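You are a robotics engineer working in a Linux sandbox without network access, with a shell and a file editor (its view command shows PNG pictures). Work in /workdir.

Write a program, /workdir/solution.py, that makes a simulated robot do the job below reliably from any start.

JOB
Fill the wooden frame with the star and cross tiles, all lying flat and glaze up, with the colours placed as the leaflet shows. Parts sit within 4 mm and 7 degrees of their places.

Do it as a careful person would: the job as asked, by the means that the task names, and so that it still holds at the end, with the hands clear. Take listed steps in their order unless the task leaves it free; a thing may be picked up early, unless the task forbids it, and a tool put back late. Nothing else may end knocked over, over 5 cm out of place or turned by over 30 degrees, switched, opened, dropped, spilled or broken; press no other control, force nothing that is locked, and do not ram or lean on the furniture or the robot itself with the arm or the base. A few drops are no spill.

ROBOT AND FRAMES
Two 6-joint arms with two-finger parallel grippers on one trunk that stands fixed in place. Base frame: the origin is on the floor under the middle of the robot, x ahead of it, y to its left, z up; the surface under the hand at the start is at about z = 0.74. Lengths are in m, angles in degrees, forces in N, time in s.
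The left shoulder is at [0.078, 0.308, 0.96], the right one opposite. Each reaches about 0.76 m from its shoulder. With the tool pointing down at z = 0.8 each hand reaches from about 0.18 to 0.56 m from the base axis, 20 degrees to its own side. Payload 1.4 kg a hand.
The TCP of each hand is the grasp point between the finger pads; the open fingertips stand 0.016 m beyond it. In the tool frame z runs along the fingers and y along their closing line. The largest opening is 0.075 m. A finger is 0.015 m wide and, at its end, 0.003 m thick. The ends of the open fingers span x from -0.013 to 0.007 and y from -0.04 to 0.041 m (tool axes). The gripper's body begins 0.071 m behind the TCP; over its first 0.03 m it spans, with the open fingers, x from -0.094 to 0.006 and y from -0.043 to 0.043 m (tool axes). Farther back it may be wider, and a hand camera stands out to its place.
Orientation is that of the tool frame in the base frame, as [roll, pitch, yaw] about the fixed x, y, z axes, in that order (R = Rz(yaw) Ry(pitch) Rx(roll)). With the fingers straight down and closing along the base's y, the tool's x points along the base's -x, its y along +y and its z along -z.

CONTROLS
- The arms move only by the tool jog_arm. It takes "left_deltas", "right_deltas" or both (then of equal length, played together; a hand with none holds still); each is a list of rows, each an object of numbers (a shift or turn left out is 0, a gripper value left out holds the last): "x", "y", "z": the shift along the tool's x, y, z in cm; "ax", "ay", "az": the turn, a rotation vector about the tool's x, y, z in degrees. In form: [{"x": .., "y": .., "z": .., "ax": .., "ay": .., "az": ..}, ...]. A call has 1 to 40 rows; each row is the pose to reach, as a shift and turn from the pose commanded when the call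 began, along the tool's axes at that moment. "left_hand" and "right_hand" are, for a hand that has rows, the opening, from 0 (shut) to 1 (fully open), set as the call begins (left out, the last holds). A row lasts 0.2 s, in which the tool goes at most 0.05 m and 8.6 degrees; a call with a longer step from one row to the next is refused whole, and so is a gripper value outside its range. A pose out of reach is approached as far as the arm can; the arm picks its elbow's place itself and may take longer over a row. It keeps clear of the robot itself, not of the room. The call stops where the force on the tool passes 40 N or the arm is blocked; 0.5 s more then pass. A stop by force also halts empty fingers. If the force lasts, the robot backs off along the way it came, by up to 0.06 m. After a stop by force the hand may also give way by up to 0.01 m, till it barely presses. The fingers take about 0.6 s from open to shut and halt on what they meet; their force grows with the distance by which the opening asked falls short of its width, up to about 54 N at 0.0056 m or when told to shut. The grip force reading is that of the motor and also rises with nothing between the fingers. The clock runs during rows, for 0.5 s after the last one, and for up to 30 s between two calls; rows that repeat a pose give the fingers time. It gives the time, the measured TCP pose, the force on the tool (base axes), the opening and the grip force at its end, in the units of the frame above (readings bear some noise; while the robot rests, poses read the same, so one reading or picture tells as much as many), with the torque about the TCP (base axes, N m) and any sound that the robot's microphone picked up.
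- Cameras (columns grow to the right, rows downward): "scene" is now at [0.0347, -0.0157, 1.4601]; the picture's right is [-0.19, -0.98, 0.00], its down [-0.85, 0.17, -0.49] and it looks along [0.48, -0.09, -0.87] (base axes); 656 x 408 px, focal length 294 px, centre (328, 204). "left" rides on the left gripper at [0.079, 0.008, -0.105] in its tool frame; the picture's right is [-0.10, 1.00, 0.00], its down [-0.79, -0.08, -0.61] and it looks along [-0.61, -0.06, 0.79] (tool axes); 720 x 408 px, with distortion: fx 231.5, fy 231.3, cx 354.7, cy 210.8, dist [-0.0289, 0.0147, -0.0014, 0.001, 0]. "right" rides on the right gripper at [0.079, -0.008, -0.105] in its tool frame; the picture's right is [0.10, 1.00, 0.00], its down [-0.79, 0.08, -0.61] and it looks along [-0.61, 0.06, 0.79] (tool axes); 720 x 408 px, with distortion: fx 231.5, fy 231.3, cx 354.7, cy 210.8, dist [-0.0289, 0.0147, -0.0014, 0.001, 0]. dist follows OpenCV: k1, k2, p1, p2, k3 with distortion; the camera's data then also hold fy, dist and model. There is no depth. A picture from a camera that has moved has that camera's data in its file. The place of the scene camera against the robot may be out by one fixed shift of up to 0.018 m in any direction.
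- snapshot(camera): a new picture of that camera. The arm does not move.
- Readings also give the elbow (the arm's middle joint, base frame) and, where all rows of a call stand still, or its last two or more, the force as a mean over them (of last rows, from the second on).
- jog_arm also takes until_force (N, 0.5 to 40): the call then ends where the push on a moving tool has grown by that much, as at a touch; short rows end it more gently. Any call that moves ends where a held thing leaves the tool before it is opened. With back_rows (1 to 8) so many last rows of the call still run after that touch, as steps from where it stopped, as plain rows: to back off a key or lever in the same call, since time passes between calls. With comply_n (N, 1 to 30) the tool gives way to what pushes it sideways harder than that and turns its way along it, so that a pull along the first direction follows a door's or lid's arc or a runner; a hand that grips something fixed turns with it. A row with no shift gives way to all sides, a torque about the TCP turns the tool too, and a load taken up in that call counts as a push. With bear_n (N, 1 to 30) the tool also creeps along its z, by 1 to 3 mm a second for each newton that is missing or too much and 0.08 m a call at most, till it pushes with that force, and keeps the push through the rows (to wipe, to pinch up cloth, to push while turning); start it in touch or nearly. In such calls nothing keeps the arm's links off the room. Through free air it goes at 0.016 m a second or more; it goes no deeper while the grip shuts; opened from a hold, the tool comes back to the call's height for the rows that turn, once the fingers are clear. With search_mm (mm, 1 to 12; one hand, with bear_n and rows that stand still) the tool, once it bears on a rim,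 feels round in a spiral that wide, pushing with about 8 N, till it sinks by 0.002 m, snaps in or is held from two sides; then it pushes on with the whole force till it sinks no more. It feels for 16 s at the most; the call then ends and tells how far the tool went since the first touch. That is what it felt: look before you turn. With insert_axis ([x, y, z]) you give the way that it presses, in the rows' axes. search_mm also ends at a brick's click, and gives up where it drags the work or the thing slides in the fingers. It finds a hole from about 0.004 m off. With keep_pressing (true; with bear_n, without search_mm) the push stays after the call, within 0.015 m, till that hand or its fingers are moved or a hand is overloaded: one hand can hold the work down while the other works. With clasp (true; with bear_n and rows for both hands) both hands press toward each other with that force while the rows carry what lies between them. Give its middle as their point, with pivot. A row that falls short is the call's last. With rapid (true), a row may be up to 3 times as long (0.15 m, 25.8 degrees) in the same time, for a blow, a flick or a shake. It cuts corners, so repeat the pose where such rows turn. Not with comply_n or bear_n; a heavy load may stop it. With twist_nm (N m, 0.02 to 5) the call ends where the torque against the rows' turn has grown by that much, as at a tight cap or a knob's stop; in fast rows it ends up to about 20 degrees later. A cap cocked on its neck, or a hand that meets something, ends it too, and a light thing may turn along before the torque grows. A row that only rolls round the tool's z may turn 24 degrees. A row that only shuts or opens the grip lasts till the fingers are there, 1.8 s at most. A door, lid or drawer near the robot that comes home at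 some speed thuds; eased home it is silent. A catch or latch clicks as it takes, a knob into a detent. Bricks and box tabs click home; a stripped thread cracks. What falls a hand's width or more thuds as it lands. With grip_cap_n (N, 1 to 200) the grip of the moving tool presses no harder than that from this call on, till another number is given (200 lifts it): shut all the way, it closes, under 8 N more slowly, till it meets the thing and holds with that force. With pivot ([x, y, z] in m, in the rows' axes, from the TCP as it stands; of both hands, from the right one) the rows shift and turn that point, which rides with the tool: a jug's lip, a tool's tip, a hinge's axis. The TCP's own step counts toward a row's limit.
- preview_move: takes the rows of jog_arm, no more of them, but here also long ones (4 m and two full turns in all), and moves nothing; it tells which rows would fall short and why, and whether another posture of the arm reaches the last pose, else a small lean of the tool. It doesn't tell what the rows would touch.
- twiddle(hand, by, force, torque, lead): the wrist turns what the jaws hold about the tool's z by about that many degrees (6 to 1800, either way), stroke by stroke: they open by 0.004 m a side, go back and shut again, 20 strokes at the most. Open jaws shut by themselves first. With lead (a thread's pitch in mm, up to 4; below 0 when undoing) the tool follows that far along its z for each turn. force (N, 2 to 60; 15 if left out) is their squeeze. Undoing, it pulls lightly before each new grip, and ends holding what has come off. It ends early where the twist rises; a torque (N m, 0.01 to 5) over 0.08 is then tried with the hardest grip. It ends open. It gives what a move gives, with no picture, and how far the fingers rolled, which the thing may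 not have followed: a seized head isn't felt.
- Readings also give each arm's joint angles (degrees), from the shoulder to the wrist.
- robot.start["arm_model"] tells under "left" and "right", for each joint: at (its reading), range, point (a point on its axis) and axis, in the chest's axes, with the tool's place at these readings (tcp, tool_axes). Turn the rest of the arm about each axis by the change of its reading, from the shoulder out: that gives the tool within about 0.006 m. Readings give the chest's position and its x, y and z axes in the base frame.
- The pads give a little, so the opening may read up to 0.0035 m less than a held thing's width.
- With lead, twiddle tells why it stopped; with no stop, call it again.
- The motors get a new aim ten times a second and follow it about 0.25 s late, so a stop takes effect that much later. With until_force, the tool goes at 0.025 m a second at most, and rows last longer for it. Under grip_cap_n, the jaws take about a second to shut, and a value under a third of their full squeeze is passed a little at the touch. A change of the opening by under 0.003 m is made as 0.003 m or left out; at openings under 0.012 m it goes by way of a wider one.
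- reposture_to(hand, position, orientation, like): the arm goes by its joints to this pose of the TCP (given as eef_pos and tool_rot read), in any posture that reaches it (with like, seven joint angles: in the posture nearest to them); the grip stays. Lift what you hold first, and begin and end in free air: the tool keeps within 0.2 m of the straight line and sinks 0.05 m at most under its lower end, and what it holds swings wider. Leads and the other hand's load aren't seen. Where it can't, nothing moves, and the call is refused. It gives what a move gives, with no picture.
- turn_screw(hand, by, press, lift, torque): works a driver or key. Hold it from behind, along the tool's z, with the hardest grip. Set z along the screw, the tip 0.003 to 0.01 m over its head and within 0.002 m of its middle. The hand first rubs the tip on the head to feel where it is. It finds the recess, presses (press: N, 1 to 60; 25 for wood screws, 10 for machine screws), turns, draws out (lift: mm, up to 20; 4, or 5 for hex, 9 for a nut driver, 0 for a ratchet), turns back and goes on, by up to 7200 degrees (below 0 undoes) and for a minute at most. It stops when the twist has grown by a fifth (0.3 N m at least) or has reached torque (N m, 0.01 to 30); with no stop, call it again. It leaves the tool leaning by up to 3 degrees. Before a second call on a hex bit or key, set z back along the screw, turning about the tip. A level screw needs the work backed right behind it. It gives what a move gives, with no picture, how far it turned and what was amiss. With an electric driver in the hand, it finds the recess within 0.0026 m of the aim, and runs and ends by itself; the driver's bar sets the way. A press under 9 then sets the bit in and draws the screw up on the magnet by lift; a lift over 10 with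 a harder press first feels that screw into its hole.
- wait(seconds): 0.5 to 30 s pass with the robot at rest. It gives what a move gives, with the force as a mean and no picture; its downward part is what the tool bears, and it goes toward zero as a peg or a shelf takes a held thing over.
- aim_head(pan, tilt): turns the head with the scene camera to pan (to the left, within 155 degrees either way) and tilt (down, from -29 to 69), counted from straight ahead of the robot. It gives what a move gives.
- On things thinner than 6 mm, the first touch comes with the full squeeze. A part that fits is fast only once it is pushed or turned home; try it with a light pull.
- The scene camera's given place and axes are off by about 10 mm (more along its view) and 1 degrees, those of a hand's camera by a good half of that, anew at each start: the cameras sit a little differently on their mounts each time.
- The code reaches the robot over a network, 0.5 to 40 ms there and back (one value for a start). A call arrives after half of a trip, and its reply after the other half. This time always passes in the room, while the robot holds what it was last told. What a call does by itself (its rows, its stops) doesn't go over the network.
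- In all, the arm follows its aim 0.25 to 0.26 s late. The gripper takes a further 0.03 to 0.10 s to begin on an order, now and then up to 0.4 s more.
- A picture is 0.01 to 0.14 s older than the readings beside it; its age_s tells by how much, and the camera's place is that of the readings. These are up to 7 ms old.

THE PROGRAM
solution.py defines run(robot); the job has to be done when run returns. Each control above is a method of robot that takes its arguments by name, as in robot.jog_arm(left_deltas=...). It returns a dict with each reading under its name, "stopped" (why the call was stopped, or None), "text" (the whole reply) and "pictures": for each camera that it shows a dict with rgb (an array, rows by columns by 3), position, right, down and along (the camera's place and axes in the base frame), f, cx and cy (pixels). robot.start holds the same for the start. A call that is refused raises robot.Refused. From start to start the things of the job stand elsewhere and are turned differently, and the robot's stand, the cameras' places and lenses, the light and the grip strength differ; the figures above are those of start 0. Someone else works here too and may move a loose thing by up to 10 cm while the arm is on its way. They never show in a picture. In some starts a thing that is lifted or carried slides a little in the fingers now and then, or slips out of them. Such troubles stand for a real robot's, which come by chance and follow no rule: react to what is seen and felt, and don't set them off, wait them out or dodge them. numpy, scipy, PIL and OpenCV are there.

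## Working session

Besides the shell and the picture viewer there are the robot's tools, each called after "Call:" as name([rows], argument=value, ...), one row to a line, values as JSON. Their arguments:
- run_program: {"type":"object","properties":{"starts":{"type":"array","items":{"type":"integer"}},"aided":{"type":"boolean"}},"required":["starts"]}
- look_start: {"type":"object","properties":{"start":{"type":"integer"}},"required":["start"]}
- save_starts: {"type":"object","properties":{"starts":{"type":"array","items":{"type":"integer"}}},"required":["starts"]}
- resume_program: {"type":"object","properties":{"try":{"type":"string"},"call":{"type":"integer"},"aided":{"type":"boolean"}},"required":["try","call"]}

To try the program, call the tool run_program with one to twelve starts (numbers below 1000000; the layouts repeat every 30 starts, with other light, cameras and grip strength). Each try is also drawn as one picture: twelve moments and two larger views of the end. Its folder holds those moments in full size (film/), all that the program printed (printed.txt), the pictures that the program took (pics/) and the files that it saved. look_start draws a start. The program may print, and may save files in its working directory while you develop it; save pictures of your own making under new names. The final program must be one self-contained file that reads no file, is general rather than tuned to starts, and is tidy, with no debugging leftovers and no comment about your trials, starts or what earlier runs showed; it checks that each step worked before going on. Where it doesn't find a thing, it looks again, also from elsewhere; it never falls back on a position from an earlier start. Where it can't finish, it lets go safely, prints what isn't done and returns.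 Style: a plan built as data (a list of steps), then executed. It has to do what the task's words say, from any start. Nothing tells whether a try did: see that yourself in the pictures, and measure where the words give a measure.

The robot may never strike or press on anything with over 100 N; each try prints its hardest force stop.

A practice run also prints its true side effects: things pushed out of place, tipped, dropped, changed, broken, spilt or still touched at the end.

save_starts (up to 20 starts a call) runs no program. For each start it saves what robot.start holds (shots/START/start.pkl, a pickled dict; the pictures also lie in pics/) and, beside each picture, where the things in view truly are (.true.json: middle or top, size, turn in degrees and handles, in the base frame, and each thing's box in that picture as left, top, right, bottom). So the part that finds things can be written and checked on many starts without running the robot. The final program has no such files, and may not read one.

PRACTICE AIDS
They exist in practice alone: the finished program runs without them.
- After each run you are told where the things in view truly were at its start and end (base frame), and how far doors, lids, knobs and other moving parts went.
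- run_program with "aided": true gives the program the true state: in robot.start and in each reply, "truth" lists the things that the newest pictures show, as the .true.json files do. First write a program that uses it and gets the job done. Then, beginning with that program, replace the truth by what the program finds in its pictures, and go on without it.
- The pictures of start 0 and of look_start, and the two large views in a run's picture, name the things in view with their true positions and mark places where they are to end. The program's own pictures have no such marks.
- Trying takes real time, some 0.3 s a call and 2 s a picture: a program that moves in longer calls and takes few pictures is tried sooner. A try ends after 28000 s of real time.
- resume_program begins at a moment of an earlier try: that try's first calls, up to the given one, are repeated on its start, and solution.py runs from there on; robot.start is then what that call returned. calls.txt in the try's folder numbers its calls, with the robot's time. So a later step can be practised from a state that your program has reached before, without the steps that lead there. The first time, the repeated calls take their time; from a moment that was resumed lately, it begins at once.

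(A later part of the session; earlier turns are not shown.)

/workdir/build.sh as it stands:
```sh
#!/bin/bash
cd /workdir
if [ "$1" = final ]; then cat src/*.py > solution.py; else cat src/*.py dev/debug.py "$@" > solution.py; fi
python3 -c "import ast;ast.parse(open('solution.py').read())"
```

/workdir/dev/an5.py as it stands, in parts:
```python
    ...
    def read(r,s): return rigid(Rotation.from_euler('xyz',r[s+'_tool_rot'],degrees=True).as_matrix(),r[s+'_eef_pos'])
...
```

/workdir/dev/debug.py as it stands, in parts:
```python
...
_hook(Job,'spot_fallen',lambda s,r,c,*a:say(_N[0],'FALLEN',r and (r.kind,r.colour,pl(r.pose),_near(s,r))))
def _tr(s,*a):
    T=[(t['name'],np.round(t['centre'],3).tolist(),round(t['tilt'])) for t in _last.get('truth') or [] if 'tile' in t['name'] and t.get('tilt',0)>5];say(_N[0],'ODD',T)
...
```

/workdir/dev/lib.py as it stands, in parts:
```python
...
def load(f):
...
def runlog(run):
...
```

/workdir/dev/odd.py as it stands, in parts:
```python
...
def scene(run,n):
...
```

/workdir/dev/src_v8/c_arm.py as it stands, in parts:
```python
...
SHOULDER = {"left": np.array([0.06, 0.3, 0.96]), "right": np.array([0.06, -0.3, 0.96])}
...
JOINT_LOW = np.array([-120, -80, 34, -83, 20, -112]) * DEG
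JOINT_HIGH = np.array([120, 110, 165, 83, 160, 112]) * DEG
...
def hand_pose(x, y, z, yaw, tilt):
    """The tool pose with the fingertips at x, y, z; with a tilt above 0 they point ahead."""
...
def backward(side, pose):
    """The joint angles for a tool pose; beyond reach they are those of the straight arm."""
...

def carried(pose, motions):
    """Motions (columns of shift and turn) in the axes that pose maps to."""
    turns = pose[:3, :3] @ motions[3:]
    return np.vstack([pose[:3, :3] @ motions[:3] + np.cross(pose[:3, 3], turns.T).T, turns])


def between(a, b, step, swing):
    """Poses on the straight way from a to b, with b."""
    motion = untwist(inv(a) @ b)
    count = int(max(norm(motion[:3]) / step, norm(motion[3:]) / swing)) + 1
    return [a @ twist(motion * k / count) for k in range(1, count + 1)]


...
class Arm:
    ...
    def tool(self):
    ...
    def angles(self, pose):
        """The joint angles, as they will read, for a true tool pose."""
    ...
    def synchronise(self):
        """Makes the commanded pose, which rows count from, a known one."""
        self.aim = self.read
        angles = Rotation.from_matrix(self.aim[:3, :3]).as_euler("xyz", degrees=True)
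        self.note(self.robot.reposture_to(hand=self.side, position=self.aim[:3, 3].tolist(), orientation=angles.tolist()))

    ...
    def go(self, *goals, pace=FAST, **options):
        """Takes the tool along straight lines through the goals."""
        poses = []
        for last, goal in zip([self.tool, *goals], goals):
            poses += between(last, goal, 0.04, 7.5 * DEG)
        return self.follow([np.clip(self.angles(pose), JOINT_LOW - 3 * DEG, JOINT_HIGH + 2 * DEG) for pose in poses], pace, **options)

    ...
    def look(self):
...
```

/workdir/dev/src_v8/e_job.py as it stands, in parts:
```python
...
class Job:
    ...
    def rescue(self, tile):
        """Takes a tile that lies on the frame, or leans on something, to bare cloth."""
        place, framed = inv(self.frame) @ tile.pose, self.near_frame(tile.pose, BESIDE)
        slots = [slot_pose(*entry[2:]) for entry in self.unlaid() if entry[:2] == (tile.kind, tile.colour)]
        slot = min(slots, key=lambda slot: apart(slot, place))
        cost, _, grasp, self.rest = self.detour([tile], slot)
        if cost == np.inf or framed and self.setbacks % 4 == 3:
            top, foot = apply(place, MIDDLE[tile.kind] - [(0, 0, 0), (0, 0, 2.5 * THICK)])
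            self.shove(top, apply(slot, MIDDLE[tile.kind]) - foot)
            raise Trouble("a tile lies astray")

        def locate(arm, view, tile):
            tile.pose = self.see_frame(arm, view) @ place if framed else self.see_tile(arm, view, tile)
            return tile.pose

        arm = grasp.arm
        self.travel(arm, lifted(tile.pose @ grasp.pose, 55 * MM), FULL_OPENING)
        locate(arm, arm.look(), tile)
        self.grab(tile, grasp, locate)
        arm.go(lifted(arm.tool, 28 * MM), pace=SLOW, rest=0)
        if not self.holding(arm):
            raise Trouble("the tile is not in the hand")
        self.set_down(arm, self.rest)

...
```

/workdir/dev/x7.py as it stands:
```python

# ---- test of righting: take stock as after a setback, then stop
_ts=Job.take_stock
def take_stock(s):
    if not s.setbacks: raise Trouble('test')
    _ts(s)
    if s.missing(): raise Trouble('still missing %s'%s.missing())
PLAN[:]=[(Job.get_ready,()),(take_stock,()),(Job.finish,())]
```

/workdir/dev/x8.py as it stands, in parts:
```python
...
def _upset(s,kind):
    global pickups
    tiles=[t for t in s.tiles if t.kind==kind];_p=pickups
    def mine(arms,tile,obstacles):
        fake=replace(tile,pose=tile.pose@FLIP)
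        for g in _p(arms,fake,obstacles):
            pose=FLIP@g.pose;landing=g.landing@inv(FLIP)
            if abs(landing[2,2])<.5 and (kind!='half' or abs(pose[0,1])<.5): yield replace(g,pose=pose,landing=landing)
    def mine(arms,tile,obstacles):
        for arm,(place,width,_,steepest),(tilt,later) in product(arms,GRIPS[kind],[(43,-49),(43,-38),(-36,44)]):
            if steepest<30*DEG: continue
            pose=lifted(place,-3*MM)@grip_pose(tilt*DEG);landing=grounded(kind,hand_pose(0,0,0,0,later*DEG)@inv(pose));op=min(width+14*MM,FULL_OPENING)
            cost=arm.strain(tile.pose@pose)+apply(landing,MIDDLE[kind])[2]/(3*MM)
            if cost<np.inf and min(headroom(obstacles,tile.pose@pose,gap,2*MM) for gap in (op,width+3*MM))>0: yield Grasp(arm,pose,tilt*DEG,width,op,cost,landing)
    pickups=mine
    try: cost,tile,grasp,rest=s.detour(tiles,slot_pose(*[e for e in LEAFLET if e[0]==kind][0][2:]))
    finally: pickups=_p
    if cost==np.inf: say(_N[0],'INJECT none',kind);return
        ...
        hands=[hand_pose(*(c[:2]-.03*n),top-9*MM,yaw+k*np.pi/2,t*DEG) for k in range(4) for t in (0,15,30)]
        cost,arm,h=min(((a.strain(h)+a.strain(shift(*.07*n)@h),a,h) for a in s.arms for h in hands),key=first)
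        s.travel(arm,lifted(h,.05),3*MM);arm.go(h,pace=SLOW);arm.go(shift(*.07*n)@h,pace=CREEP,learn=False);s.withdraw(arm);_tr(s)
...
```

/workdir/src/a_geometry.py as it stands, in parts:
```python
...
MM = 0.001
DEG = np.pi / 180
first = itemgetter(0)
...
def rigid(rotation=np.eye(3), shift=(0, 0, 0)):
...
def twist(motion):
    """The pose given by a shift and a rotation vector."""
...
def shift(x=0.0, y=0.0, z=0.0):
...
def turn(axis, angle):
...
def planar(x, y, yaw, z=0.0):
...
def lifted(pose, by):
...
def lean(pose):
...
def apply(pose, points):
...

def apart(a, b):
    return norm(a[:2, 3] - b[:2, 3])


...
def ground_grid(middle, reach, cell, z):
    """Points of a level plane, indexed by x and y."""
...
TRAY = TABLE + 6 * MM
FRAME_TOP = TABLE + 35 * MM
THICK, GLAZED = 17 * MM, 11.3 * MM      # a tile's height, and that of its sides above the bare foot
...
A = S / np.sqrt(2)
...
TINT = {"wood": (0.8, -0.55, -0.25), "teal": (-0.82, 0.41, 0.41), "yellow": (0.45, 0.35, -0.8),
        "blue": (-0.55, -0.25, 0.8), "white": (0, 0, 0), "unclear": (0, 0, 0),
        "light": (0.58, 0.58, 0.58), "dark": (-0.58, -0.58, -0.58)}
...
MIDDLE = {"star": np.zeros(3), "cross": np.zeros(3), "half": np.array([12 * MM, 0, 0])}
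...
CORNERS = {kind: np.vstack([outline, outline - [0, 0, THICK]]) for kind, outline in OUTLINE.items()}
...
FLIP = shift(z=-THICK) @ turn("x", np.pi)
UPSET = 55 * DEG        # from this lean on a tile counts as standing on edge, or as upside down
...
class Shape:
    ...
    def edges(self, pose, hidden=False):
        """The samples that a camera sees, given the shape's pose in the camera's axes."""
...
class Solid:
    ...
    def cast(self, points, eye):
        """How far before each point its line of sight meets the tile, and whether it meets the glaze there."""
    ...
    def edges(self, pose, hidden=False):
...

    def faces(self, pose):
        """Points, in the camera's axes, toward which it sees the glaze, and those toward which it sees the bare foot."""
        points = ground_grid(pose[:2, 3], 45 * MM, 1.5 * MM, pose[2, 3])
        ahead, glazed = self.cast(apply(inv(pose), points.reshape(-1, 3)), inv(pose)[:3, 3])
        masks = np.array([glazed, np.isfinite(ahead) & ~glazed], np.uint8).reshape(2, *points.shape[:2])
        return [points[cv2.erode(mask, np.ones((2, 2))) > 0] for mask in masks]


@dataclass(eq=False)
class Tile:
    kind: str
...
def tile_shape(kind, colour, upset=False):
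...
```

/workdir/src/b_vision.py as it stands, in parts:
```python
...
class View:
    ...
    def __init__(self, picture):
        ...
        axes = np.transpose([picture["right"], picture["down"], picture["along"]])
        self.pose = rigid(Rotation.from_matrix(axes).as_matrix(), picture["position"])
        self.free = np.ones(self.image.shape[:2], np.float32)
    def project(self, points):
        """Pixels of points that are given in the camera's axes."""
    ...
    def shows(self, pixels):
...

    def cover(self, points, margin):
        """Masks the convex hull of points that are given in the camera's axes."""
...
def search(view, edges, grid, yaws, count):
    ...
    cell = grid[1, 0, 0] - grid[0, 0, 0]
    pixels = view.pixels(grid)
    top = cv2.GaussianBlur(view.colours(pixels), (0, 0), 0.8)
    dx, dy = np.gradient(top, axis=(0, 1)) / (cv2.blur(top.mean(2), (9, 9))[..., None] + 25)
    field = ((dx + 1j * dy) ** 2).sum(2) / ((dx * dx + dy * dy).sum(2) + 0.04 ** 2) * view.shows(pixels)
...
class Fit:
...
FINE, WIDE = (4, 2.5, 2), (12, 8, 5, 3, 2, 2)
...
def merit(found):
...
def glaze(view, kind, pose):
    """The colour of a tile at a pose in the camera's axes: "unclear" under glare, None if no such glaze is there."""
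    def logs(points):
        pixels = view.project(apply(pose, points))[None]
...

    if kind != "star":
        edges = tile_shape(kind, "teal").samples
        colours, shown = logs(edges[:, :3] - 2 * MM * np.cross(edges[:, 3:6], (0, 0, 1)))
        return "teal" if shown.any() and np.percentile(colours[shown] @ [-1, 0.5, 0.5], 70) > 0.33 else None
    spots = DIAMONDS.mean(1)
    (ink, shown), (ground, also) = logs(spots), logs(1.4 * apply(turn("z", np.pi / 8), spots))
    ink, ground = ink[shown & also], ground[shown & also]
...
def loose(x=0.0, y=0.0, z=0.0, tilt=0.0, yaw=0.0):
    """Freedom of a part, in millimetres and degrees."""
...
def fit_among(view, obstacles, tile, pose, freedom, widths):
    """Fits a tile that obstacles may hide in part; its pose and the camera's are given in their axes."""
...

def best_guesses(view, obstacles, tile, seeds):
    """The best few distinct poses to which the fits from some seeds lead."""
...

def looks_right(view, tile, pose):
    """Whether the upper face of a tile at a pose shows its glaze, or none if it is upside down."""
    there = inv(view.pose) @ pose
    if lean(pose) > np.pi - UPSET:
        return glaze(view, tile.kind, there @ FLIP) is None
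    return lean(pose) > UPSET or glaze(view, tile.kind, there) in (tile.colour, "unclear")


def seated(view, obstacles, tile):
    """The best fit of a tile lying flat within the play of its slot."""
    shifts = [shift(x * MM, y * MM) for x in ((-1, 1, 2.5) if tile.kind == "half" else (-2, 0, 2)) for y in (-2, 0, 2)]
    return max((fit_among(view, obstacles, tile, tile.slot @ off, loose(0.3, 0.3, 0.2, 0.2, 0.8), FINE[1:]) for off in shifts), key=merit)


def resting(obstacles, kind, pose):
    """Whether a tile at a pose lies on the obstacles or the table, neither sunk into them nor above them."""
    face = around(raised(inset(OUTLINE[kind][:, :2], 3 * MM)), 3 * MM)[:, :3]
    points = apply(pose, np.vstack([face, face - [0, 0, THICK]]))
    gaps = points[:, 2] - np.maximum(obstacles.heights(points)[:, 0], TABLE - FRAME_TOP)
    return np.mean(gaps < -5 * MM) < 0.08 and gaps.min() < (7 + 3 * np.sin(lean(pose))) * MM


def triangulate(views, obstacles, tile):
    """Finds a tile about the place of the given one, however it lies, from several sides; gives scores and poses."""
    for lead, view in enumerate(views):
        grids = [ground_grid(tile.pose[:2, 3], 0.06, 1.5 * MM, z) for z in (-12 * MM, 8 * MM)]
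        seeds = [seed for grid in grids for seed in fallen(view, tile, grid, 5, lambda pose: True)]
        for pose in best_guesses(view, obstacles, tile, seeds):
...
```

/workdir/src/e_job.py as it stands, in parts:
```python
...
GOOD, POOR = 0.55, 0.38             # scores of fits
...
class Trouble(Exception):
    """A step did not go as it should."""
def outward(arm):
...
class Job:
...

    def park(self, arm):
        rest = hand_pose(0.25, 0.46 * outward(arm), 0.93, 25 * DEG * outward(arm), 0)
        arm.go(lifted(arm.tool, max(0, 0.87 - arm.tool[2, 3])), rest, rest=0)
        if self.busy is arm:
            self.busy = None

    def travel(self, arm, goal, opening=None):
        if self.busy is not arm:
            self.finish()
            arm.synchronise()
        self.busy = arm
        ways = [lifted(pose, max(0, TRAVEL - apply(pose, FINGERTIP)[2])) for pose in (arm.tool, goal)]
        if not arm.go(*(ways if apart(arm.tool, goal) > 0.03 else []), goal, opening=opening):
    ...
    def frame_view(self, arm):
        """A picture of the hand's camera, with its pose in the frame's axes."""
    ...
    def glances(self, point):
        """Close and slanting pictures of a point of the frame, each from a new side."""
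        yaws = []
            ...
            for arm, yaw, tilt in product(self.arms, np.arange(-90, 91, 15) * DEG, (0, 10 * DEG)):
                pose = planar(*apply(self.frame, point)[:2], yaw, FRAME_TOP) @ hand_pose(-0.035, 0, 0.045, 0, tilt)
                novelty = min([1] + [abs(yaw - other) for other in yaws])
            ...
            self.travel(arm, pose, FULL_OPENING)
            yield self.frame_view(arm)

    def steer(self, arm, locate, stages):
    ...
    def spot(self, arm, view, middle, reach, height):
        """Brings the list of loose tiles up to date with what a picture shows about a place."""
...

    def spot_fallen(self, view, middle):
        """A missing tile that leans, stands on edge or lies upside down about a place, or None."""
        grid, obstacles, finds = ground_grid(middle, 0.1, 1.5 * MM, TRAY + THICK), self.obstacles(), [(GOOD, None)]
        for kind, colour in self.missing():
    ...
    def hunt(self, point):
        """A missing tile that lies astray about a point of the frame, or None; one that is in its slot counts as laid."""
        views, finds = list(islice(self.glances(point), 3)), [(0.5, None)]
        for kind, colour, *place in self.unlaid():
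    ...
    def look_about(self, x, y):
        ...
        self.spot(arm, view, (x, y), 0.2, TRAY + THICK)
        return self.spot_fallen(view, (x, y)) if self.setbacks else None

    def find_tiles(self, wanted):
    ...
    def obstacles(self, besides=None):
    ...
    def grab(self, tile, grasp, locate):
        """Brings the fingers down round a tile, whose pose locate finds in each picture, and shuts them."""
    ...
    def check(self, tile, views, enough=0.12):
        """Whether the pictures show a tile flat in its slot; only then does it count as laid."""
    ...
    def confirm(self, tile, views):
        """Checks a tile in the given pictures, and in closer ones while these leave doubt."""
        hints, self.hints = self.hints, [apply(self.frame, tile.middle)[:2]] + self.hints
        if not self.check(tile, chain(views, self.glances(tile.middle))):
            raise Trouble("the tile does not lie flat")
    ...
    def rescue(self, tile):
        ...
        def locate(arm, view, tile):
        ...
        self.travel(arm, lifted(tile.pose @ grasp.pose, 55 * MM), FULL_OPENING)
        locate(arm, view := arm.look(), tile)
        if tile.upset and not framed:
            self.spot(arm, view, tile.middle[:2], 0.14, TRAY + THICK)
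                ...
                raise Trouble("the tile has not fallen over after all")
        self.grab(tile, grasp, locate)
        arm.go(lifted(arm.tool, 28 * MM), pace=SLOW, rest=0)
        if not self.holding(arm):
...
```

```bash
cd /workdir && python3 - <<'E'
def sub(p,*pairs):
    s=open(p).read()
    for old,new in pairs:
        if isinstance(old,tuple): old=s[s.index(old[0]):s.index(old[1])]
        assert s.count(old)==1,(s.count(old),old);s=s.replace(old,new)
    open(p,'w').write(s)
sub('src/b_vision.py',
('''    def cover(self, points, margin):''','''    def logs(self, points):
        """The logarithms of the colours at points that are given in the camera's axes, and which of them it shows."""
        pixels = self.project(points).reshape(len(points), -1, 2)
        return np.log(np.maximum(self.colours(pixels), 0) + 5).reshape(points.shape), self.shows(pixels).reshape(points.shape[:-1])

    def cover(self, points, margin):'''),
(('    def logs(points):','    if kind != "star":'),''),
('''        colours, shown = logs(edges[:, :3] - 2 * MM * np.cross(edges[:, 3:6], (0, 0, 1)))''','''        colours, shown = view.logs(apply(pose, edges[:, :3] - 2 * MM * np.cross(edges[:, 3:6], (0, 0, 1))))'''),
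('''logs(spots), logs(1.4 * apply(turn("z", np.pi / 8), spots))''','''view.logs(apply(pose, spots)), view.logs(apply(pose @ turn("z", np.pi / 8), 1.4 * spots))'''),
('''    pixels = view.pixels(grid)
    tinted = (np.log(np.maximum(view.colours(pixels), 0) + 5) @ TINT[tile.colour] > 0.41) & view.shows(pixels)
''','''    colours, shown = view.logs(apply(inv(view.pose), grid))
    tinted = (colours @ TINT[tile.colour] > 0.41) & shown
'''),
(('def best_guesses(','def seated('),'''def looks_right(view, tile, pose):
    """Whether a tile at a pose shows glaze and bare clay where it should."""
    there = inv(view.pose) @ pose
    if lean(pose) < UPSET:
        return glaze(view, tile.kind, there) in (tile.colour, "unclear")
    points, *faces = tile_shape(tile.kind, tile.colour, True).faces(there)
    colours, shown = view.logs(points)
    glazed, bare = (colours[face & shown] for face in faces)
    tinted = len(glazed) < 50 or tile.colour == "white" or np.percentile(glazed @ TINT[tile.colour], 70) > 0.25
    warm = len(bare) > 10 and 0.05 < np.median(bare @ [1, 0, -1]) < 0.42
    return tinted and warm and (lean(pose) < np.pi - UPSET or glaze(view, tile.kind, there @ FLIP) is None)


def best_guesses(view, obstacles, tile, seeds):
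    """The best few distinct poses to which the fits from some seeds lead."""
    fits, guesses = [], []
    for seed in seeds:
        freedom = carried(inv(seed) @ shift(*apply(seed, MIDDLE[tile.kind])), loose(4, 4, 4, 8 if lean(seed) < UPSET else 2, 8))
        fits.append(fit_among(view, obstacles, tile, seed, freedom, WIDE))
    for pose in (view.pose @ found.pose for found in sorted(fits, key=merit, reverse=True)):
        fresh = len(guesses) < 8 and all(abs(apply(guess - pose, CORNERS[tile.kind])).max() > 3 * MM for guess in guesses)
        if fresh and (lean(pose) < UPSET or looks_right(view, tile, pose)):
            guesses.append(pose)
    return guesses


'''))
sub('src/a_geometry.py',(('    def faces(self, pose):','@dataclass(eq=False)\nclass Tile:'),'''    def faces(self, pose):
        """Points in the camera's axes, and toward which of them it sees the glaze, and the bare foot."""
        points = ground_grid(pose[:2, 3], 45 * MM, 1.5 * MM, pose[2, 3])
        ahead, glazed = self.cast(apply(inv(pose), points.reshape(-1, 3)), inv(pose)[:3, 3])
        faces = np.array([glazed, np.isfinite(ahead) & ~glazed], np.uint8).reshape(2, *points.shape[:2])
        return points, *(cv2.erode(face, np.ones((2, 2))) > 0 for face in faces)


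'''))
s=open('src/c_arm.py').read();car=s[s.index('def carried('):s.index('def between(')]
sub('src/c_arm.py',(car,''));sub('src/a_geometry.py',('def apart(',car+'def apart('))
sub('src/e_job.py',
(('    def park(self, arm):','    def travel(self'),'''    def park(self, arm):
        """Takes a hand out to its side; where the robot's body bars the straight way, the arm swings out first."""
        rest, shoulder = hand_pose(0.25, 0.46 * outward(arm), 0.93, 25 * DEG * outward(arm), 0), shift(*SHOULDER[arm.side])
        for share in (0, 0.5, 1):
            up = lifted(arm.tool, max(0, 0.87 - arm.tool[2, 3]))
            arm.go(up, *[shoulder @ turn("z", -share * arm.joints[0]) @ inv(shoulder) @ up][:bool(share)], rest, rest=0)
            if apart(arm.tool, rest) < 0.1:
                self.busy = None
                return
        raise Trouble("the arm does not get out of the way")

'''.replace('*[shoulder @ turn("z", -share * arm.joints[0]) @ inv(shoulder) @ up][:bool(share)]','shoulder @ turn("z", -share * arm.joints[0]) @ inv(shoulder) @ up')),
('''"""Close and slanting pictures of a point of the frame, each from a new side."""''','''"""Takes a hand's camera close to a point, each time from a new side; gives its arm."""'''),
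('planar(*apply(self.frame, point)[:2], yaw, FRAME_TOP) @ hand_pose(-0.035','planar(*point[:2], yaw, FRAME_TOP) @ hand_pose(-0.035'),
('            yield self.frame_view(arm)\n','            yield arm\n'),
('list(islice(self.glances(point), 3)), [(0.5, None)]','[self.frame_view(arm) for arm in islice(self.glances(apply(self.frame, point)), 3)], [(0.5, None)]'),
('''        hints, self.hints = self.hints, [apply(self.frame, tile.middle)[:2]] + self.hints
        if not self.check(tile, chain(views, self.glances(tile.middle))):''','''        point = apply(self.frame, tile.middle)
        hints, self.hints = self.hints, [point[:2]] + self.hints
        if not self.check(tile, chain(views, map(self.frame_view, self.glances(point)))):'''),
('''    def spot_fallen(self, view, middle):''','''    def spot_fallen(self, view, middle, least):'''),
('self.obstacles(), [(GOOD, None)]','self.obstacles(), [(least, None)]'),
('''        return self.spot_fallen(view, (x, y)) if self.setbacks else None
''','''        if self.setbacks and (suspect := self.spot_fallen(view, (x, y), 0.45)):
            arm, middle = next(self.glances(suspect.middle)), suspect.middle[:2]
            self.spot(arm, view := arm.look(), middle, 0.14, TRAY + THICK)
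            stray = self.spot_fallen(view, middle, GOOD)
            if stray and stray.kind == suspect.kind and abs(lean(stray.pose) - lean(suspect.pose)) < 25 * DEG:
                return stray
        return None
'''),
(('        locate(arm, view := arm.look(), tile)\n','        self.grab(tile, grasp, locate)\n'),'        locate(arm, arm.look(), tile)\n'))
E
cat > dev/t52.py <<'E'
exec(open('/workdir/dev/odd.py').read())
C=pickle.load(open('/workdir/dev/odd.pkl','rb'))
def one(case):
    run,n,t=case;j,arm,v,aim=scene(run,n);t0=time.time()
    kinds=[('cross' if t['name']=='cross tile' else 'half','teal')] if t else [[('half','teal'),('half','teal'),('cross','teal'),('star','white'),('star','blue'),('star','yellow')][n//2%6]]
    if t: aim=np.array(t['centre'][:2])+[.02,-.02]
    j.missing=lambda:kinds;s=j.spot_fallen(v,aim,.45)
    if s is None: return '%s %s %d None'%('POS %d'%t['tilt'] if t else 'neg',run,n)
    m=merit(fit_among(v,j.obstacles(),s,s.pose,loose(.5,.5,.5,.5,.5),FINE[1:]))
    return '%s %s %d %s %s m %.2f lean %.0f at %s %.1fs'%('POS %d'%t['tilt'] if t else 'NEG',run,n,s.kind,s.colour,m,lean(s.pose)/DEG,((s.middle[:2]-(t['centre'][:2] if t else 0))*1e3).round(),time.time()-t0)
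with Pool(2) as p: R=p.map(one,C,8)
print(*[r for r in R if r[:3]!='neg'],len(R),sep='\n')
E
time python3 dev/t52.py
```

```text
POS 180 026_start16 385 cross teal m 0.64 lean 178 at [-5.  7.] 1.6s
POS 180 026_start16 395 cross teal m 0.70 lean 180 at [2. 8.] 1.5s
POS 180 026_start16 469 cross teal m 0.71 lean 179 at [4. 9.] 1.6s
POS 180 026_start16 491 cross teal m 0.54 lean 178 at [-5.  7.] 1.5s
POS 180 026_start16 617 cross teal m 0.68 lean 179 at [2. 2.] 1.4s
POS 180 026_start16 637 cross teal m 0.65 lean 179 at [-8.  9.] 1.4s
POS 180 026_start16 639 cross teal m 0.71 lean 179 at [-3.  9.] 1.4s
POS 180 026_start16 732 cross teal m 0.75 lean 180 at [11. 17.] 1.6s
POS 90 026_start13 333 half teal m 0.85 lean 90 at [-13.  -5.] 2.3s
POS 90 026_start13 461 half teal m 0.65 lean 91 at [-9. -9.] 2.4s
POS 90 026_start13 529 half teal m 0.80 lean 91 at [-11.  -7.] 2.5s
POS 90 026_start13 533 half teal m 0.76 lean 91 at [-15.  10.] 2.1s
POS 90 026_start13 979 half teal m 0.65 lean 90 at [ -4. -10.] 2.4s
POS 90 026_start13 989 half teal m 0.85 lean 90 at [ -5. -10.] 2.0s
POS 90 026_start13 1079 half teal m 0.76 lean 91 at [-20.  -3.] 2.0s
POS 90 026_start13 1232 half teal m 0.54 lean 87 at [-39. -12.] 1.8s
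POS 90 028_start82 148 half teal m 0.84 lean 90 at [-14.  18.] 2.3s
POS 90 028_start82 156 half teal m 0.71 lean 5 at [-19. -66.] 3.0s
POS 90 028_start82 164 half teal m 0.74 lean 1 at [  6. -73.] 3.0s
POS 90 028_start82 166 half teal m 0.69 lean 90 at [-1. 27.] 2.0s
POS 90 028_start82 168 half teal m 0.77 lean 90 at [ 2. 26.] 2.6s
POS 90 028_start82 176 half teal m 0.77 lean 1 at [ 63. -62.] 3.0s
POS 90 028_start82 188 half teal m 0.82 lean 89 at [ 1. 21.] 2.1s
POS 90 028_start82 320 half teal m 0.70 lean 89 at [-6.  9.] 2.4s
POS 90 029_start82 41 half teal m 0.75 lean 90 at [-9. 12.] 2.5s
POS 90 029_start82 47 half teal m 0.82 lean 90 at [-10.   8.] 2.5s
POS 90 029_start82 81 half teal m 0.67 lean 89 at [-4. 15.] 2.5s
POS 90 029_start82 87 half teal m 0.87 lean 91 at [ 3. 14.] 2.5s
POS 90 030_start0 127 half teal m 0.85 lean 89 at [ 14. -13.] 2.5s
POS 90 030_start0 135 half teal m 0.85 lean 89 at [ 10. -16.] 2.5s
POS 90 030_start0 170 half teal m 0.88 lean 91 at [ 6. -3.] 2.4s
POS 90 030_start0 172 half teal m 0.34 lean 176 at [  14. -101.] 2.5s
POS 90 030_start0 174 half teal m 0.84 lean 90 at [ 6. -2.] 2.3s
POS 90 030_start0 245 half teal m 0.67 lean 91 at [ 7. -0.] 2.2s
POS 90 030_start0 282 half teal m 0.71 lean 88 at [-7.  0.] 2.4s
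POS 90 030_start0 343 half teal m 0.84 lean 89 at [ 1. -1.] 2.4s
NEG 030_start0 63 half teal m 0.61 lean 178 at [352. 211.] 2.3s
NEG 030_start0 71 star yellow m 0.72 lean 0 at [388. 220.] 1.0s
NEG 030_start0 355 star white m 0.44 lean 42 at [345. 547.] 0.6s
NEG 030_start0 486 star white m 0.60 lean 93 at [503. 519.] 2.1s
POS 90 030_start1 126 cross teal m 0.79 lean 90 at [7. 3.] 2.1s
POS 90 030_start1 132 cross teal m 0.82 lean 90 at [8. 1.] 2.1s
POS 90 030_start2 146 cross teal m 0.86 lean 91 at [15. 12.] 2.0s
POS 90 030_start2 152 cross teal m 0.73 lean 88 at [14. 15.] 2.2s
POS 180 030_start2 206 half teal m 0.57 lean 166 at [19.  7.] 2.8s
POS 180 030_start2 218 half teal m 0.62 lean 176 at [-5. 15.] 2.4s
POS 180 030_start2 570 half teal m 0.51 lean 177 at [-4. 11.] 2.4s
NEG 030_start2 618 star white m 0.90 lean 2 at [543. 242.] 0.7s
POS 90 030_start3 116 half teal m 0.90 lean 91 at [-3. -7.] 2.5s
POS 90 030_start3 122 half teal m 0.87 lean 91 at [-4. -7.] 2.3s
152
real	3m57.293s
user	7m23.406s
sys	0m7.636s
```

```bash
cd /workdir && sed -i 's/for a in s.arms for h in hands/for a in [arm] for h in hands/' dev/x8.py && sed -i "s/^def _tr(s,\*a):/def _tr(s,*a,**k):/" dev/debug.py && ./build.sh dev/x7.py
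```

```text
(no output)
```

Call:
resume_program(try="030_start0", call=190, aided=true)

```text
start 0: the program ran to its end; ended at 400 s after 74 calls; force stops 0; side effects: none; picture: runs/031_start0/film.png
truly, at the start (base frame, m): tile frame middle [0.462, -0.073, 0.757], turned -75.0 degrees; blue star tile middle [0.384, 0.134, 0.754], turned -91.0 degrees; yellow star tile middle [0.47, 0.22, 0.754], turned -65.0 degrees; cross tile middle [0.565, 0.172, 0.754], turned -71.0 degrees; yellow star tile middle [0.385, 0.222, 0.754], turned -52.0 degrees; white star tile middle [0.469, 0.132, 0.754], turned -39.0 degrees; white star tile middle [0.472, 0.309, 0.754], turned -78.0 degrees; blue star tile middle [0.387, 0.31, 0.754], turned -26.0 degrees; half cross tile middle [0.396, -0.322, 0.754], turned -83.0 degrees; cross tile middle [0.562, -0.359, 0.754], turned -98.0 degrees; half cross tile middle [0.404, -0.502, 0.754], turned -96.0 degrees; half cross tile middle [0.399, -0.408, 0.754], turned -18.0 degrees; half cross tile middle [0.455, -0.497, 0.754], turned 87.0 degrees; half cross tile middle [0.461, -0.412, 0.754], turned 102.0 degrees; half cross tile middle [0.462, -0.327, 0.754], turned 177.0 degrees; right tile tray middle [0.522, -0.407, 0.747], turned -88.0 degrees
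truly, at the end (base frame, m): tile frame middle [0.367, -0.049, 0.757], turned -97.0 degrees; blue star tile middle [0.384, 0.134, 0.754], turned -91.0 degrees; yellow star tile middle [0.47, 0.22, 0.754], turned -65.0 degrees; cross tile middle [0.565, 0.172, 0.754], turned -71.0 degrees; yellow star tile middle [0.385, 0.222, 0.754], turned -52.0 degrees; white star tile middle [0.469, 0.132, 0.754], turned -39.0 degrees; white star tile middle [0.472, 0.309, 0.754], turned -78.0 degrees; blue star tile middle [0.387, 0.31, 0.754], turned -26.0 degrees; half cross tile middle [0.396, -0.322, 0.754], turned -83.0 degrees; cross tile middle [0.562, -0.359, 0.754], turned -98.0 degrees; half cross tile middle [0.404, -0.502, 0.754], turned -96.0 degrees; half cross tile middle [0.399, -0.408, 0.754], turned -18.0 degrees; half cross tile middle [0.384, -0.188, 0.755], turned 150.0 degrees; half cross tile middle [0.461, -0.412, 0.754], turned 102.0 degrees; half cross tile middle [0.462, -0.327, 0.754], turned 177.0 degrees; right tile tray middle [0.522, -0.407, 0.747], turned -88.0 degrees
Setback in get_ready(): the arm does not get out of the way
Setback in get_ready(): the arm does not get out of the way
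Setback in get_ready(): the arm does not get out of the way
Setback in get_ready(): the arm does not get out of the way
Setback in get_ready(): the arm does not get out of the way
Setback in get_ready(): the arm does not get out of the way
Setback in get_ready(): the arm does not get out of the way
Setback in get_ready(): the arm does not get out of the way
Setback in get_ready(): the arm does not get out of the way
Setback in get_ready(): the arm does not get out of the way
Setback in get_ready(): the arm does not get out of the way
Setback in get_ready(): the arm does not get out of the way
Not done: stopped at get_ready(); tiles not laid: [('half', 'teal', 2, 1, 180), ('half', 'teal', 2, -1, 180), ('half', 'teal', 0, 3, -90), ('star', 'yellow', 1, 2, 0), ('star', 'white', 1, 0, 0), ('star', 'blue', 1, -2, 0), ('half', 'teal', 0, -3, 90), ('cross', 'teal', 0, 1, 0), ('cross', 'teal', 0, -1, 0), ('star', 'blue', -1, 2, 0), ('star', 'white', -1, 0, 0), ('star', 'yellow', -1, -2, 0), ('half', 'teal', -2, 1, 0), ('half', 'teal', -2, -1, 0)]
```

```bash
cd /workdir && head -12 runs/031_start0/notes.txt | cut -c1-420; python3 - <<'E'
exec(open('/workdir/dev/lib.py').read())
L,F,P=runlog('031_start0')
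for n in range(0,8):
    name,kw,d=L[n];print(n,name,len(kw.get('left_deltas',[])),d['left_eef_pos'],d['left_tool_rot'],d['left_joint angles'],d['left_elbow'],d['left_ft_force'])
L,F,P=runlog('030_start0')
for n in list(range(110,122))+list(range(325,336)):
    name,kw,d=L[n]
    if 'left_eef_pos' in d: print(n,name,list(kw)[:1],d['left_eef_pos'],d['left_tool_rot'],d['left_joint angles'])
E
```

```text
3 !!! None ["left hand out of reach, approached as far as the arm can: row 1 (row 1: the arm would meet the robot's body; short by 0.027 m and 3.0 degrees)"]
5 !!! None ["left hand out of reach, approached as far as the arm can: row 1 (row 1: the arm would meet the robot's body; short by 0.005 m and 1.0 degrees)"]
7 !!! None ["left hand out of reach, approached as far as the arm can: row 1 (row 1: the arm would meet the robot's body; short by 0.013 m and 2.0 degrees)"]
8 TROUBLE in park the arm does not get out of the way 
9 !!! None ["left hand out of reach, approached as far as the arm can: row 2 (row 2: the arm would meet the robot's body; short by 0.005 m and 1.0 degrees)"]
11 !!! None ["left hand out of reach, approached as far as the arm can: row 1 (row 1: the arm would meet the robot's body; short by 0.02 m and 2.0 degrees)"]
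13 !!! None ["left hand out of reach, approached as far as the arm can: row 1 (row 1: the arm would meet the robot's body; short by 0.006 m and 1.0 degrees)"]
14 TROUBLE in park the arm does not get out of the way 
15 !!! None ["left hand out of reach, approached as far as the arm can: row 1 (row 1: the arm would meet the robot's body; short by 0.007 m and 1.0 degrees)"]
17 !!! None ["left hand out of reach, approached as far as the arm can: row 1 (row 1: the arm would meet the robot's body; short by 0.007 m and 1.0 degrees)"]
19 !!! None ["left hand out of reach, approached as far as the arm can: row 1 (row 1: the arm would meet the robot's body; short by 0.006 m and 1.0 degrees)"]
20 TROUBLE in park the arm does not get out of the way 
0 start 0 [0.1944, -0.1686, 0.7725] [168.0, -0.1, -151.9] [68.3, 77.4, 0.0, 28.6, 85.9, 88.6, 96.3] [0.1618, 0.0419, 1.0172] [0.0, -0.8, 0.7]
1 reposture_to 0 [0.1945, -0.1685, 0.7726] [168.0, -0.1, -151.9] [68.3, 77.4, 0.0, 28.7, 85.8, 88.6, 96.3] [0.163, 0.042, 1.0181] [0.0, 1.6, 0.0]
2 reposture_to 0 [0.1945, -0.1685, 0.7726] [168.0, -0.1, -151.9] [68.3, 77.4, 0.0, 28.7, 85.8, 88.6, 96.3] [0.163, 0.042, 1.0181] [-0.5, 2.0, -0.1]
3 jog_arm 26 [0.1944, -0.1687, 0.7719] [168.0, -0.1, -151.9] [68.4, 77.6, 0.0, 28.5, 85.9, 88.6, 96.3] [0.1619, 0.0419, 1.017] [1.7, -1.6, 4.4]
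4 reposture_to 0 [0.1947, -0.1687, 0.7726] [168.0, -0.1, -151.9] [68.3, 77.4, 0.0, 28.6, 85.8, 88.6, 96.3] [0.1631, 0.0421, 1.018] [-0.5, 0.1, 1.7]
5 jog_arm 36 [0.1941, -0.1683, 0.7718] [168.2, -0.1, -151.9] [68.4, 76.7, 0.0, 30.1, 84.9, 88.6, 96.3] [0.1618, 0.043, 1.0209] [-0.6, 0.1, 4.2]
6 reposture_to 0 [0.1948, -0.1685, 0.7724] [168.2, -0.1, -151.9] [68.3, 76.8, 0.0, 29.9, 85.1, 88.5, 96.3] [0.1621, 0.0429, 1.02] [0.0, 0.1, 0.9]
7 jog_arm 38 [0.1942, -0.168, 0.7715] [168.3, -0.1, -151.9] [68.4, 76.2, 0.0, 31.3, 84.2, 88.6, 96.3] [0.162, 0.043, 1.0229] [-0.5, 0.4, 3.9]
110 jog_arm ['right_deltas'] [0.2527, 0.4604, 0.9455] [-179.5, 1.5, -154.8] [-38.0, 4.0, 0.0, 108.1, 66.6, 89.2, -12.9]
111 jog_arm ['right_deltas'] [0.2529, 0.4602, 0.9461] [-179.5, 1.5, -154.8] [-38.0, 4.0, 0.0, 108.1, 66.6, 89.2, -12.9]
112 reposture_to ['hand'] [0.2538, 0.4595, 0.9455] [-179.5, 1.5, -155.0] [-37.8, 4.0, 0.0, 108.1, 66.5, 89.1, -12.8]
113 jog_arm ['left_deltas'] [0.1961, -0.1672, 0.7763] [168.3, 0.1, -151.6] [68.2, 75.5, 0.0, 31.6, 84.5, 88.7, 96.5]
114 reposture_to ['hand'] [0.1966, -0.1665, 0.777] [168.2, 0.2, -151.4] [68.1, 75.5, 0.0, 31.4, 84.8, 88.8, 96.7]
115 jog_arm ['left_deltas'] [0.1967, -0.1665, 0.777] [168.3, 0.2, -151.4] [68.1, 75.5, 0.0, 31.4, 84.8, 88.8, 96.7]
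116 jog_arm ['left_deltas'] [0.1958, -0.1643, 0.7739] [167.7, 0.3, -151.3] [68.1, 75.5, 0.0, 32.1, 84.6, 88.8, 96.7]
117 jog_arm ['left_deltas'] [0.1975, -0.1672, 0.7859] [168.9, 0.1, -151.3] [68.1, 73.9, 0.0, 32.3, 84.8, 88.8, 96.7]
118 jog_arm ['left_deltas'] [0.195, -0.164, 0.7734] [167.6, 0.3, -151.4] [68.2, 75.4, 0.0, 32.4, 84.5, 88.8, 96.7]
119 jog_arm ['left_deltas'] [0.1946, -0.1637, 0.7721] [167.5, 0.3, -151.4] [68.2, 75.6, 0.0, 32.4, 84.4, 88.8, 96.7]
120 reposture_to ['hand'] [0.1952, -0.1638, 0.7727] [167.6, 0.3, -151.4] [68.2, 75.6, 0.0, 32.3, 84.5, 88.8, 96.7]
121 aim_head ['pan'] [0.1952, -0.1638, 0.7728] [167.6, 0.3, -151.4] [68.1, 75.5, 0.0, 32.4, 84.5, 88.8, 96.7]
325 reposture_to ['hand'] [0.1927, -0.1636, 0.7729] [166.9, -1.8, -150.8] [67.7, 75.7, 0.0, 32.5, 84.6, 86.7, 96.3]
326 jog_arm ['left_deltas'] [0.1926, -0.1635, 0.7731] [166.9, -1.8, -150.8] [67.7, 75.7, 0.0, 32.5, 84.7, 86.7, 96.3]
327 jog_arm ['left_deltas'] [0.1926, -0.1635, 0.7731] [166.9, -1.8, -150.8] [67.7, 75.7, 0.0, 32.5, 84.7, 86.7, 96.3]
328 jog_arm ['left_deltas'] [0.1946, -0.167, 0.7847] [168.1, -1.9, -150.8] [67.6, 74.4, 0.0, 32.3, 84.9, 86.7, 96.3]
329 jog_arm ['left_deltas'] [0.1927, -0.1647, 0.7736] [167.2, -1.8, -150.9] [67.7, 75.6, 0.0, 32.6, 84.4, 86.7, 96.3]
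330 jog_arm ['left_deltas'] [0.194, -0.1656, 0.7719] [167.3, -1.9, -150.8] [67.6, 76.1, 0.0, 31.8, 84.5, 86.6, 96.3]
331 reposture_to ['hand'] [0.1938, -0.1659, 0.7729] [167.3, -1.9, -150.7] [67.6, 76.0, 0.0, 31.8, 84.5, 86.6, 96.3]
332 jog_arm ['left_deltas'] [0.2525, 0.4558, 0.9363] [-178.8, -0.4, -154.4] [-37.6, 5.5, 0.0, 108.9, 66.2, 88.9, -12.0]
333 reposture_to ['hand'] [0.2518, 0.4556, 0.9361] [-178.7, -0.6, -154.8] [-37.7, 5.6, 0.0, 108.9, 66.4, 88.8, -12.5]
334 jog_arm ['right_deltas'] [0.252, 0.4558, 0.9363] [-178.7, -0.5, -154.8] [-37.7, 5.6, 0.0, 108.8, 66.4, 88.8, -12.5]
```

```bash
cd /workdir && cat > dev/sub.py <<'E'
def sub(p,*pairs):
    s=open(p).read()
    for old,new in pairs:
        if isinstance(old,tuple): old=s[s.index(old[0]):s.index(old[1],s.index(old[0]))]
        assert s.count(old)==1,(s.count(old),old);s=s.replace(old,new)
    open(p,'w').write(s)
E
python3 - <<'E'
exec(open('dev/sub.py').read())
sub('src/e_job.py',(('        for share in (0, 0.5, 1):','            if apart(arm.tool, rest) < 0.1'),'''        for swing in np.array([0, 10, 20]) * DEG * outward(arm):
            arm.go(shoulder @ turn("z", swing) @ inv(shoulder) @ lifted(arm.tool, max(0, 0.87 - arm.tool[2, 3])), rest, rest=0)
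'''),("the arm swings out first","the arm swings out as it rises"))
E
./build.sh dev/x7.py
```

```text
(no output)
```

Call:
resume_program(try="030_start0", call=190, aided=true)

```text
start 0: the program ran to its end; ended at 394 s after 70 calls; force stops 0; side effects: none; picture: runs/032_start0/film.png
truly, at the start (base frame, m): tile frame middle [0.462, -0.073, 0.757], turned -75.0 degrees; blue star tile middle [0.384, 0.134, 0.754], turned -91.0 degrees; yellow star tile middle [0.47, 0.22, 0.754], turned -65.0 degrees; cross tile middle [0.565, 0.172, 0.754], turned -71.0 degrees; yellow star tile middle [0.385, 0.222, 0.754], turned -52.0 degrees; white star tile middle [0.469, 0.132, 0.754], turned -39.0 degrees; white star tile middle [0.472, 0.309, 0.754], turned -78.0 degrees; blue star tile middle [0.387, 0.31, 0.754], turned -26.0 degrees; half cross tile middle [0.396, -0.322, 0.754], turned -83.0 degrees; cross tile middle [0.562, -0.359, 0.754], turned -98.0 degrees; half cross tile middle [0.404, -0.502, 0.754], turned -96.0 degrees; half cross tile middle [0.399, -0.408, 0.754], turned -18.0 degrees; half cross tile middle [0.455, -0.497, 0.754], turned 87.0 degrees; half cross tile middle [0.461, -0.412, 0.754], turned 102.0 degrees; half cross tile middle [0.462, -0.327, 0.754], turned 177.0 degrees; right tile tray middle [0.522, -0.407, 0.747], turned -88.0 degrees
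truly, at the end (base frame, m): tile frame middle [0.367, -0.049, 0.757], turned -97.0 degrees; blue star tile middle [0.384, 0.134, 0.754], turned -91.0 degrees; yellow star tile middle [0.47, 0.22, 0.754], turned -65.0 degrees; cross tile middle [0.565, 0.172, 0.754], turned -71.0 degrees; yellow star tile middle [0.385, 0.222, 0.754], turned -52.0 degrees; white star tile middle [0.469, 0.132, 0.754], turned -39.0 degrees; white star tile middle [0.472, 0.309, 0.754], turned -78.0 degrees; blue star tile middle [0.387, 0.31, 0.754], turned -26.0 degrees; half cross tile middle [0.396, -0.322, 0.754], turned -83.0 degrees; cross tile middle [0.562, -0.359, 0.754], turned -98.0 degrees; half cross tile middle [0.404, -0.502, 0.754], turned -96.0 degrees; half cross tile middle [0.399, -0.408, 0.754], turned -18.0 degrees; half cross tile middle [0.384, -0.188, 0.755], turned 150.0 degrees; half cross tile middle [0.461, -0.412, 0.754], turned 102.0 degrees; half cross tile middle [0.462, -0.327, 0.754], turned 177.0 degrees; right tile tray middle [0.522, -0.407, 0.747], turned -88.0 degrees
Setback in get_ready(): the arm does not get out of the way
Setback in get_ready(): the arm does not get out of the way
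Setback in get_ready(): the arm does not get out of the way
Setback in get_ready(): the arm does not get out of the way
Setback in get_ready(): the arm does not get out of the way
Setback in get_ready(): the arm does not get out of the way
Setback in get_ready(): the arm does not get out of the way
Setback in get_ready(): the arm does not get out of the way
Setback in get_ready(): the arm does not get out of the way
Setback in get_ready(): it found no way there; nothing moved
Setback in get_ready(): the arm does not get out of the way
Setback in get_ready(): the arm does not get out of the way
Not done: stopped at get_ready(); tiles not laid: [('half', 'teal', 2, 1, 180), ('half', 'teal', 2, -1, 180), ('half', 'teal', 0, 3, -90), ('star', 'yellow', 1, 2, 0), ('star', 'white', 1, 0, 0), ('star', 'blue', 1, -2, 0), ('half', 'teal', 0, -3, 90), ('cross', 'teal', 0, 1, 0), ('cross', 'teal', 0, -1, 0), ('star', 'blue', -1, 2, 0), ('star', 'white', -1, 0, 0), ('star', 'yellow', -1, -2, 0), ('half', 'teal', -2, 1, 0), ('half', 'teal', -2, -1, 0)]
```

```bash
cd /workdir && python3 - <<'E'
exec(open('/workdir/dev/lib.py').read())
L,F,P=runlog('032_start0')
for n in range(3,9):
    name,kw,d=L[n];print(n,name,len(kw.get('left_deltas',[])),d['left_eef_pos'],d['left_joint angles'],d['clock'])
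    if name=='jog_arm':
        print(d['text'][:600].split('clock')[0]);a=L[n-1][1];A=rigid(Rotation.from_euler('xyz',a['orientation'],degrees=True).as_matrix(),a['position'])
        for r in kw['left_deltas'][:5]:
            p=A@twist(np.array(list(r.values()))/np.repeat([100,1/DEG],3));print('   ',p[:3,3].round(3),(backward('left',p)/DEG).round())
E
```

```text
3 jog_arm 25 [0.1944, -0.1687, 0.7719] [68.4, 77.6, 0.0, 28.5, 85.9, 88.6, 96.3] 344.2

    [ 0.34 -0.27  0.89] [-63.  75.  14.  95.  78. -79.]
    [ 0.34 -0.28  0.93] [-64.  71.  14.  94.  79. -79.]
    [ 0.33 -0.29  0.96] [-64.  68.  14.  93.  80. -78.]
    [ 0.33 -0.28  0.97] [-64.  67.  14.  94.  80. -78.]
    [ 0.33 -0.27  1.01] [-63.  64.  14.  96.  80. -77.]
4 reposture_to 0 [0.1947, -0.1687, 0.7726] [68.3, 77.4, 0.0, 28.6, 85.8, 88.6, 96.3] 344.9
5 jog_arm 28 [0.1964, -0.168, 0.7726] [68.1, 77.3, 0.0, 28.7, 85.8, 88.6, 96.3] 345.7

    [ 0.22 -0.16  0.78] [-65.  75.  32.  84.  91. -96.]
    [ 0.22 -0.15  0.77] [-65.  77.  32.  84.  91. -96.]
    [ 0.23 -0.14  0.73] [-63.  81.  32.  84.  91. -96.]
    [ 0.24 -0.14  0.75] [-62.  79.  32.  84.  91. -96.]
    [ 0.26 -0.15  0.78] [-60.  75.  32.  84.  91. -96.]
6 reposture_to 0 [0.196, -0.1683, 0.7727] [68.2, 77.4, 0.0, 28.6, 85.9, 88.5, 96.3] 346.4
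7 jog_arm 27 [0.1966, -0.1679, 0.7726] [68.1, 77.3, 0.0, 28.7, 85.8, 88.6, 96.3] 347.1

    [ 0.2  -0.17  0.78] [-67.  76.  30.  86.  91. -96.]
    [ 0.23 -0.16  0.8 ] [-64.  72.  33.  84.  91. -96.]
    [ 0.27 -0.16  0.82] [-60.  70.  31.  84.  91. -96.]
    [ 0.3  -0.14  0.79] [-56.  74.  30.  84.  91. -96.]
    [ 0.32 -0.11  0.77] [-52.  77.  30.  84.  91. -96.]
8 reposture_to 0 [0.1964, -0.1682, 0.7727] [68.1, 77.4, 0.0, 28.6, 85.9, 88.5, 96.3] 347.9
```

```bash
cd /workdir && python3 - <<'E'
exec(open('dev/sub.py').read())
sub('src/c_arm.py',('def between(','''def limited(q):
    """Joint angles within their ranges; an arm that would be too straight bends, but keeps its direction."""
    low, high = JOINT_LOW - 3 * DEG, JOINT_HIGH + 2 * DEG
    return np.clip(q + max(0, low[2] - q[2]) * np.array([0, -0.5, 1, -0.5, 0, 0]), low, high)


def between('''),('[np.clip(self.angles(pose), JOINT_LOW - 3 * DEG, JOINT_HIGH + 2 * DEG) for pose in poses]','[limited(self.angles(pose)) for pose in poses]'))
E
./build.sh dev/x7.py
```

```text
(no output)
```

Call:
resume_program(try="030_start0", call=190, aided=true)

```text
start 0: the program ran to its end; ended at 380 s after 56 calls; force stops 0; side effects: none; picture: runs/033_start0/film.png
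truly, at the start (base frame, m): tile frame middle [0.462, -0.073, 0.757], turned -75.0 degrees; blue star tile middle [0.384, 0.134, 0.754], turned -91.0 degrees; yellow star tile middle [0.47, 0.22, 0.754], turned -65.0 degrees; cross tile middle [0.565, 0.172, 0.754], turned -71.0 degrees; yellow star tile middle [0.385, 0.222, 0.754], turned -52.0 degrees; white star tile middle [0.469, 0.132, 0.754], turned -39.0 degrees; white star tile middle [0.472, 0.309, 0.754], turned -78.0 degrees; blue star tile middle [0.387, 0.31, 0.754], turned -26.0 degrees; half cross tile middle [0.396, -0.322, 0.754], turned -83.0 degrees; cross tile middle [0.562, -0.359, 0.754], turned -98.0 degrees; half cross tile middle [0.404, -0.502, 0.754], turned -96.0 degrees; half cross tile middle [0.399, -0.408, 0.754], turned -18.0 degrees; half cross tile middle [0.455, -0.497, 0.754], turned 87.0 degrees; half cross tile middle [0.461, -0.412, 0.754], turned 102.0 degrees; half cross tile middle [0.462, -0.327, 0.754], turned 177.0 degrees; right tile tray middle [0.522, -0.407, 0.747], turned -88.0 degrees
truly, at the end (base frame, m): tile frame middle [0.367, -0.049, 0.757], turned -97.0 degrees; blue star tile middle [0.384, 0.134, 0.754], turned -91.0 degrees; yellow star tile middle [0.47, 0.22, 0.754], turned -65.0 degrees; cross tile middle [0.565, 0.172, 0.754], turned -71.0 degrees; yellow star tile middle [0.385, 0.222, 0.754], turned -52.0 degrees; white star tile middle [0.469, 0.132, 0.754], turned -39.0 degrees; white star tile middle [0.472, 0.309, 0.754], turned -78.0 degrees; blue star tile middle [0.387, 0.31, 0.754], turned -26.0 degrees; half cross tile middle [0.396, -0.322, 0.754], turned -83.0 degrees; cross tile middle [0.562, -0.359, 0.754], turned -98.0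 degrees; half cross tile middle [0.404, -0.502, 0.754], turned -96.0 degrees; half cross tile middle [0.399, -0.408, 0.754], turned -18.0 degrees; half cross tile middle [0.384, -0.188, 0.755], turned 150.0 degrees; half cross tile middle [0.461, -0.412, 0.754], turned 102.0 degrees; half cross tile middle [0.462, -0.327, 0.754], turned 177.0 degrees; right tile tray middle [0.522, -0.407, 0.747], turned -88.0 degrees
Setback in get_ready(): the arm does not get out of the way
Setback in get_ready(): the arm does not get out of the way
Setback in get_ready(): the arm does not get out of the way
Setback in get_ready(): the arm does not get out of the way
Setback in get_ready(): the arm does not get out of the way
Setback in get_ready(): the arm does not get out of the way
Setback in get_ready(): the arm does not get out of the way
Setback in get_ready(): it found no way there; nothing moved
Setback in get_ready(): it found no way there; nothing moved
Setback in get_ready(): it found no way there; nothing moved
Setback in get_ready(): it found no way there; nothing moved
Setback in get_ready(): it found no way there; nothing moved
Not done: stopped at get_ready(); tiles not laid: [('half', 'teal', 2, 1, 180), ('half', 'teal', 2, -1, 180), ('half', 'teal', 0, 3, -90), ('star', 'yellow', 1, 2, 0), ('star', 'white', 1, 0, 0), ('star', 'blue', 1, -2, 0), ('half', 'teal', 0, -3, 90), ('cross', 'teal', 0, 1, 0), ('cross', 'teal', 0, -1, 0), ('star', 'blue', -1, 2, 0), ('star', 'white', -1, 0, 0), ('star', 'yellow', -1, -2, 0), ('half', 'teal', -2, 1, 0), ('half', 'teal', -2, -1, 0)]
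```

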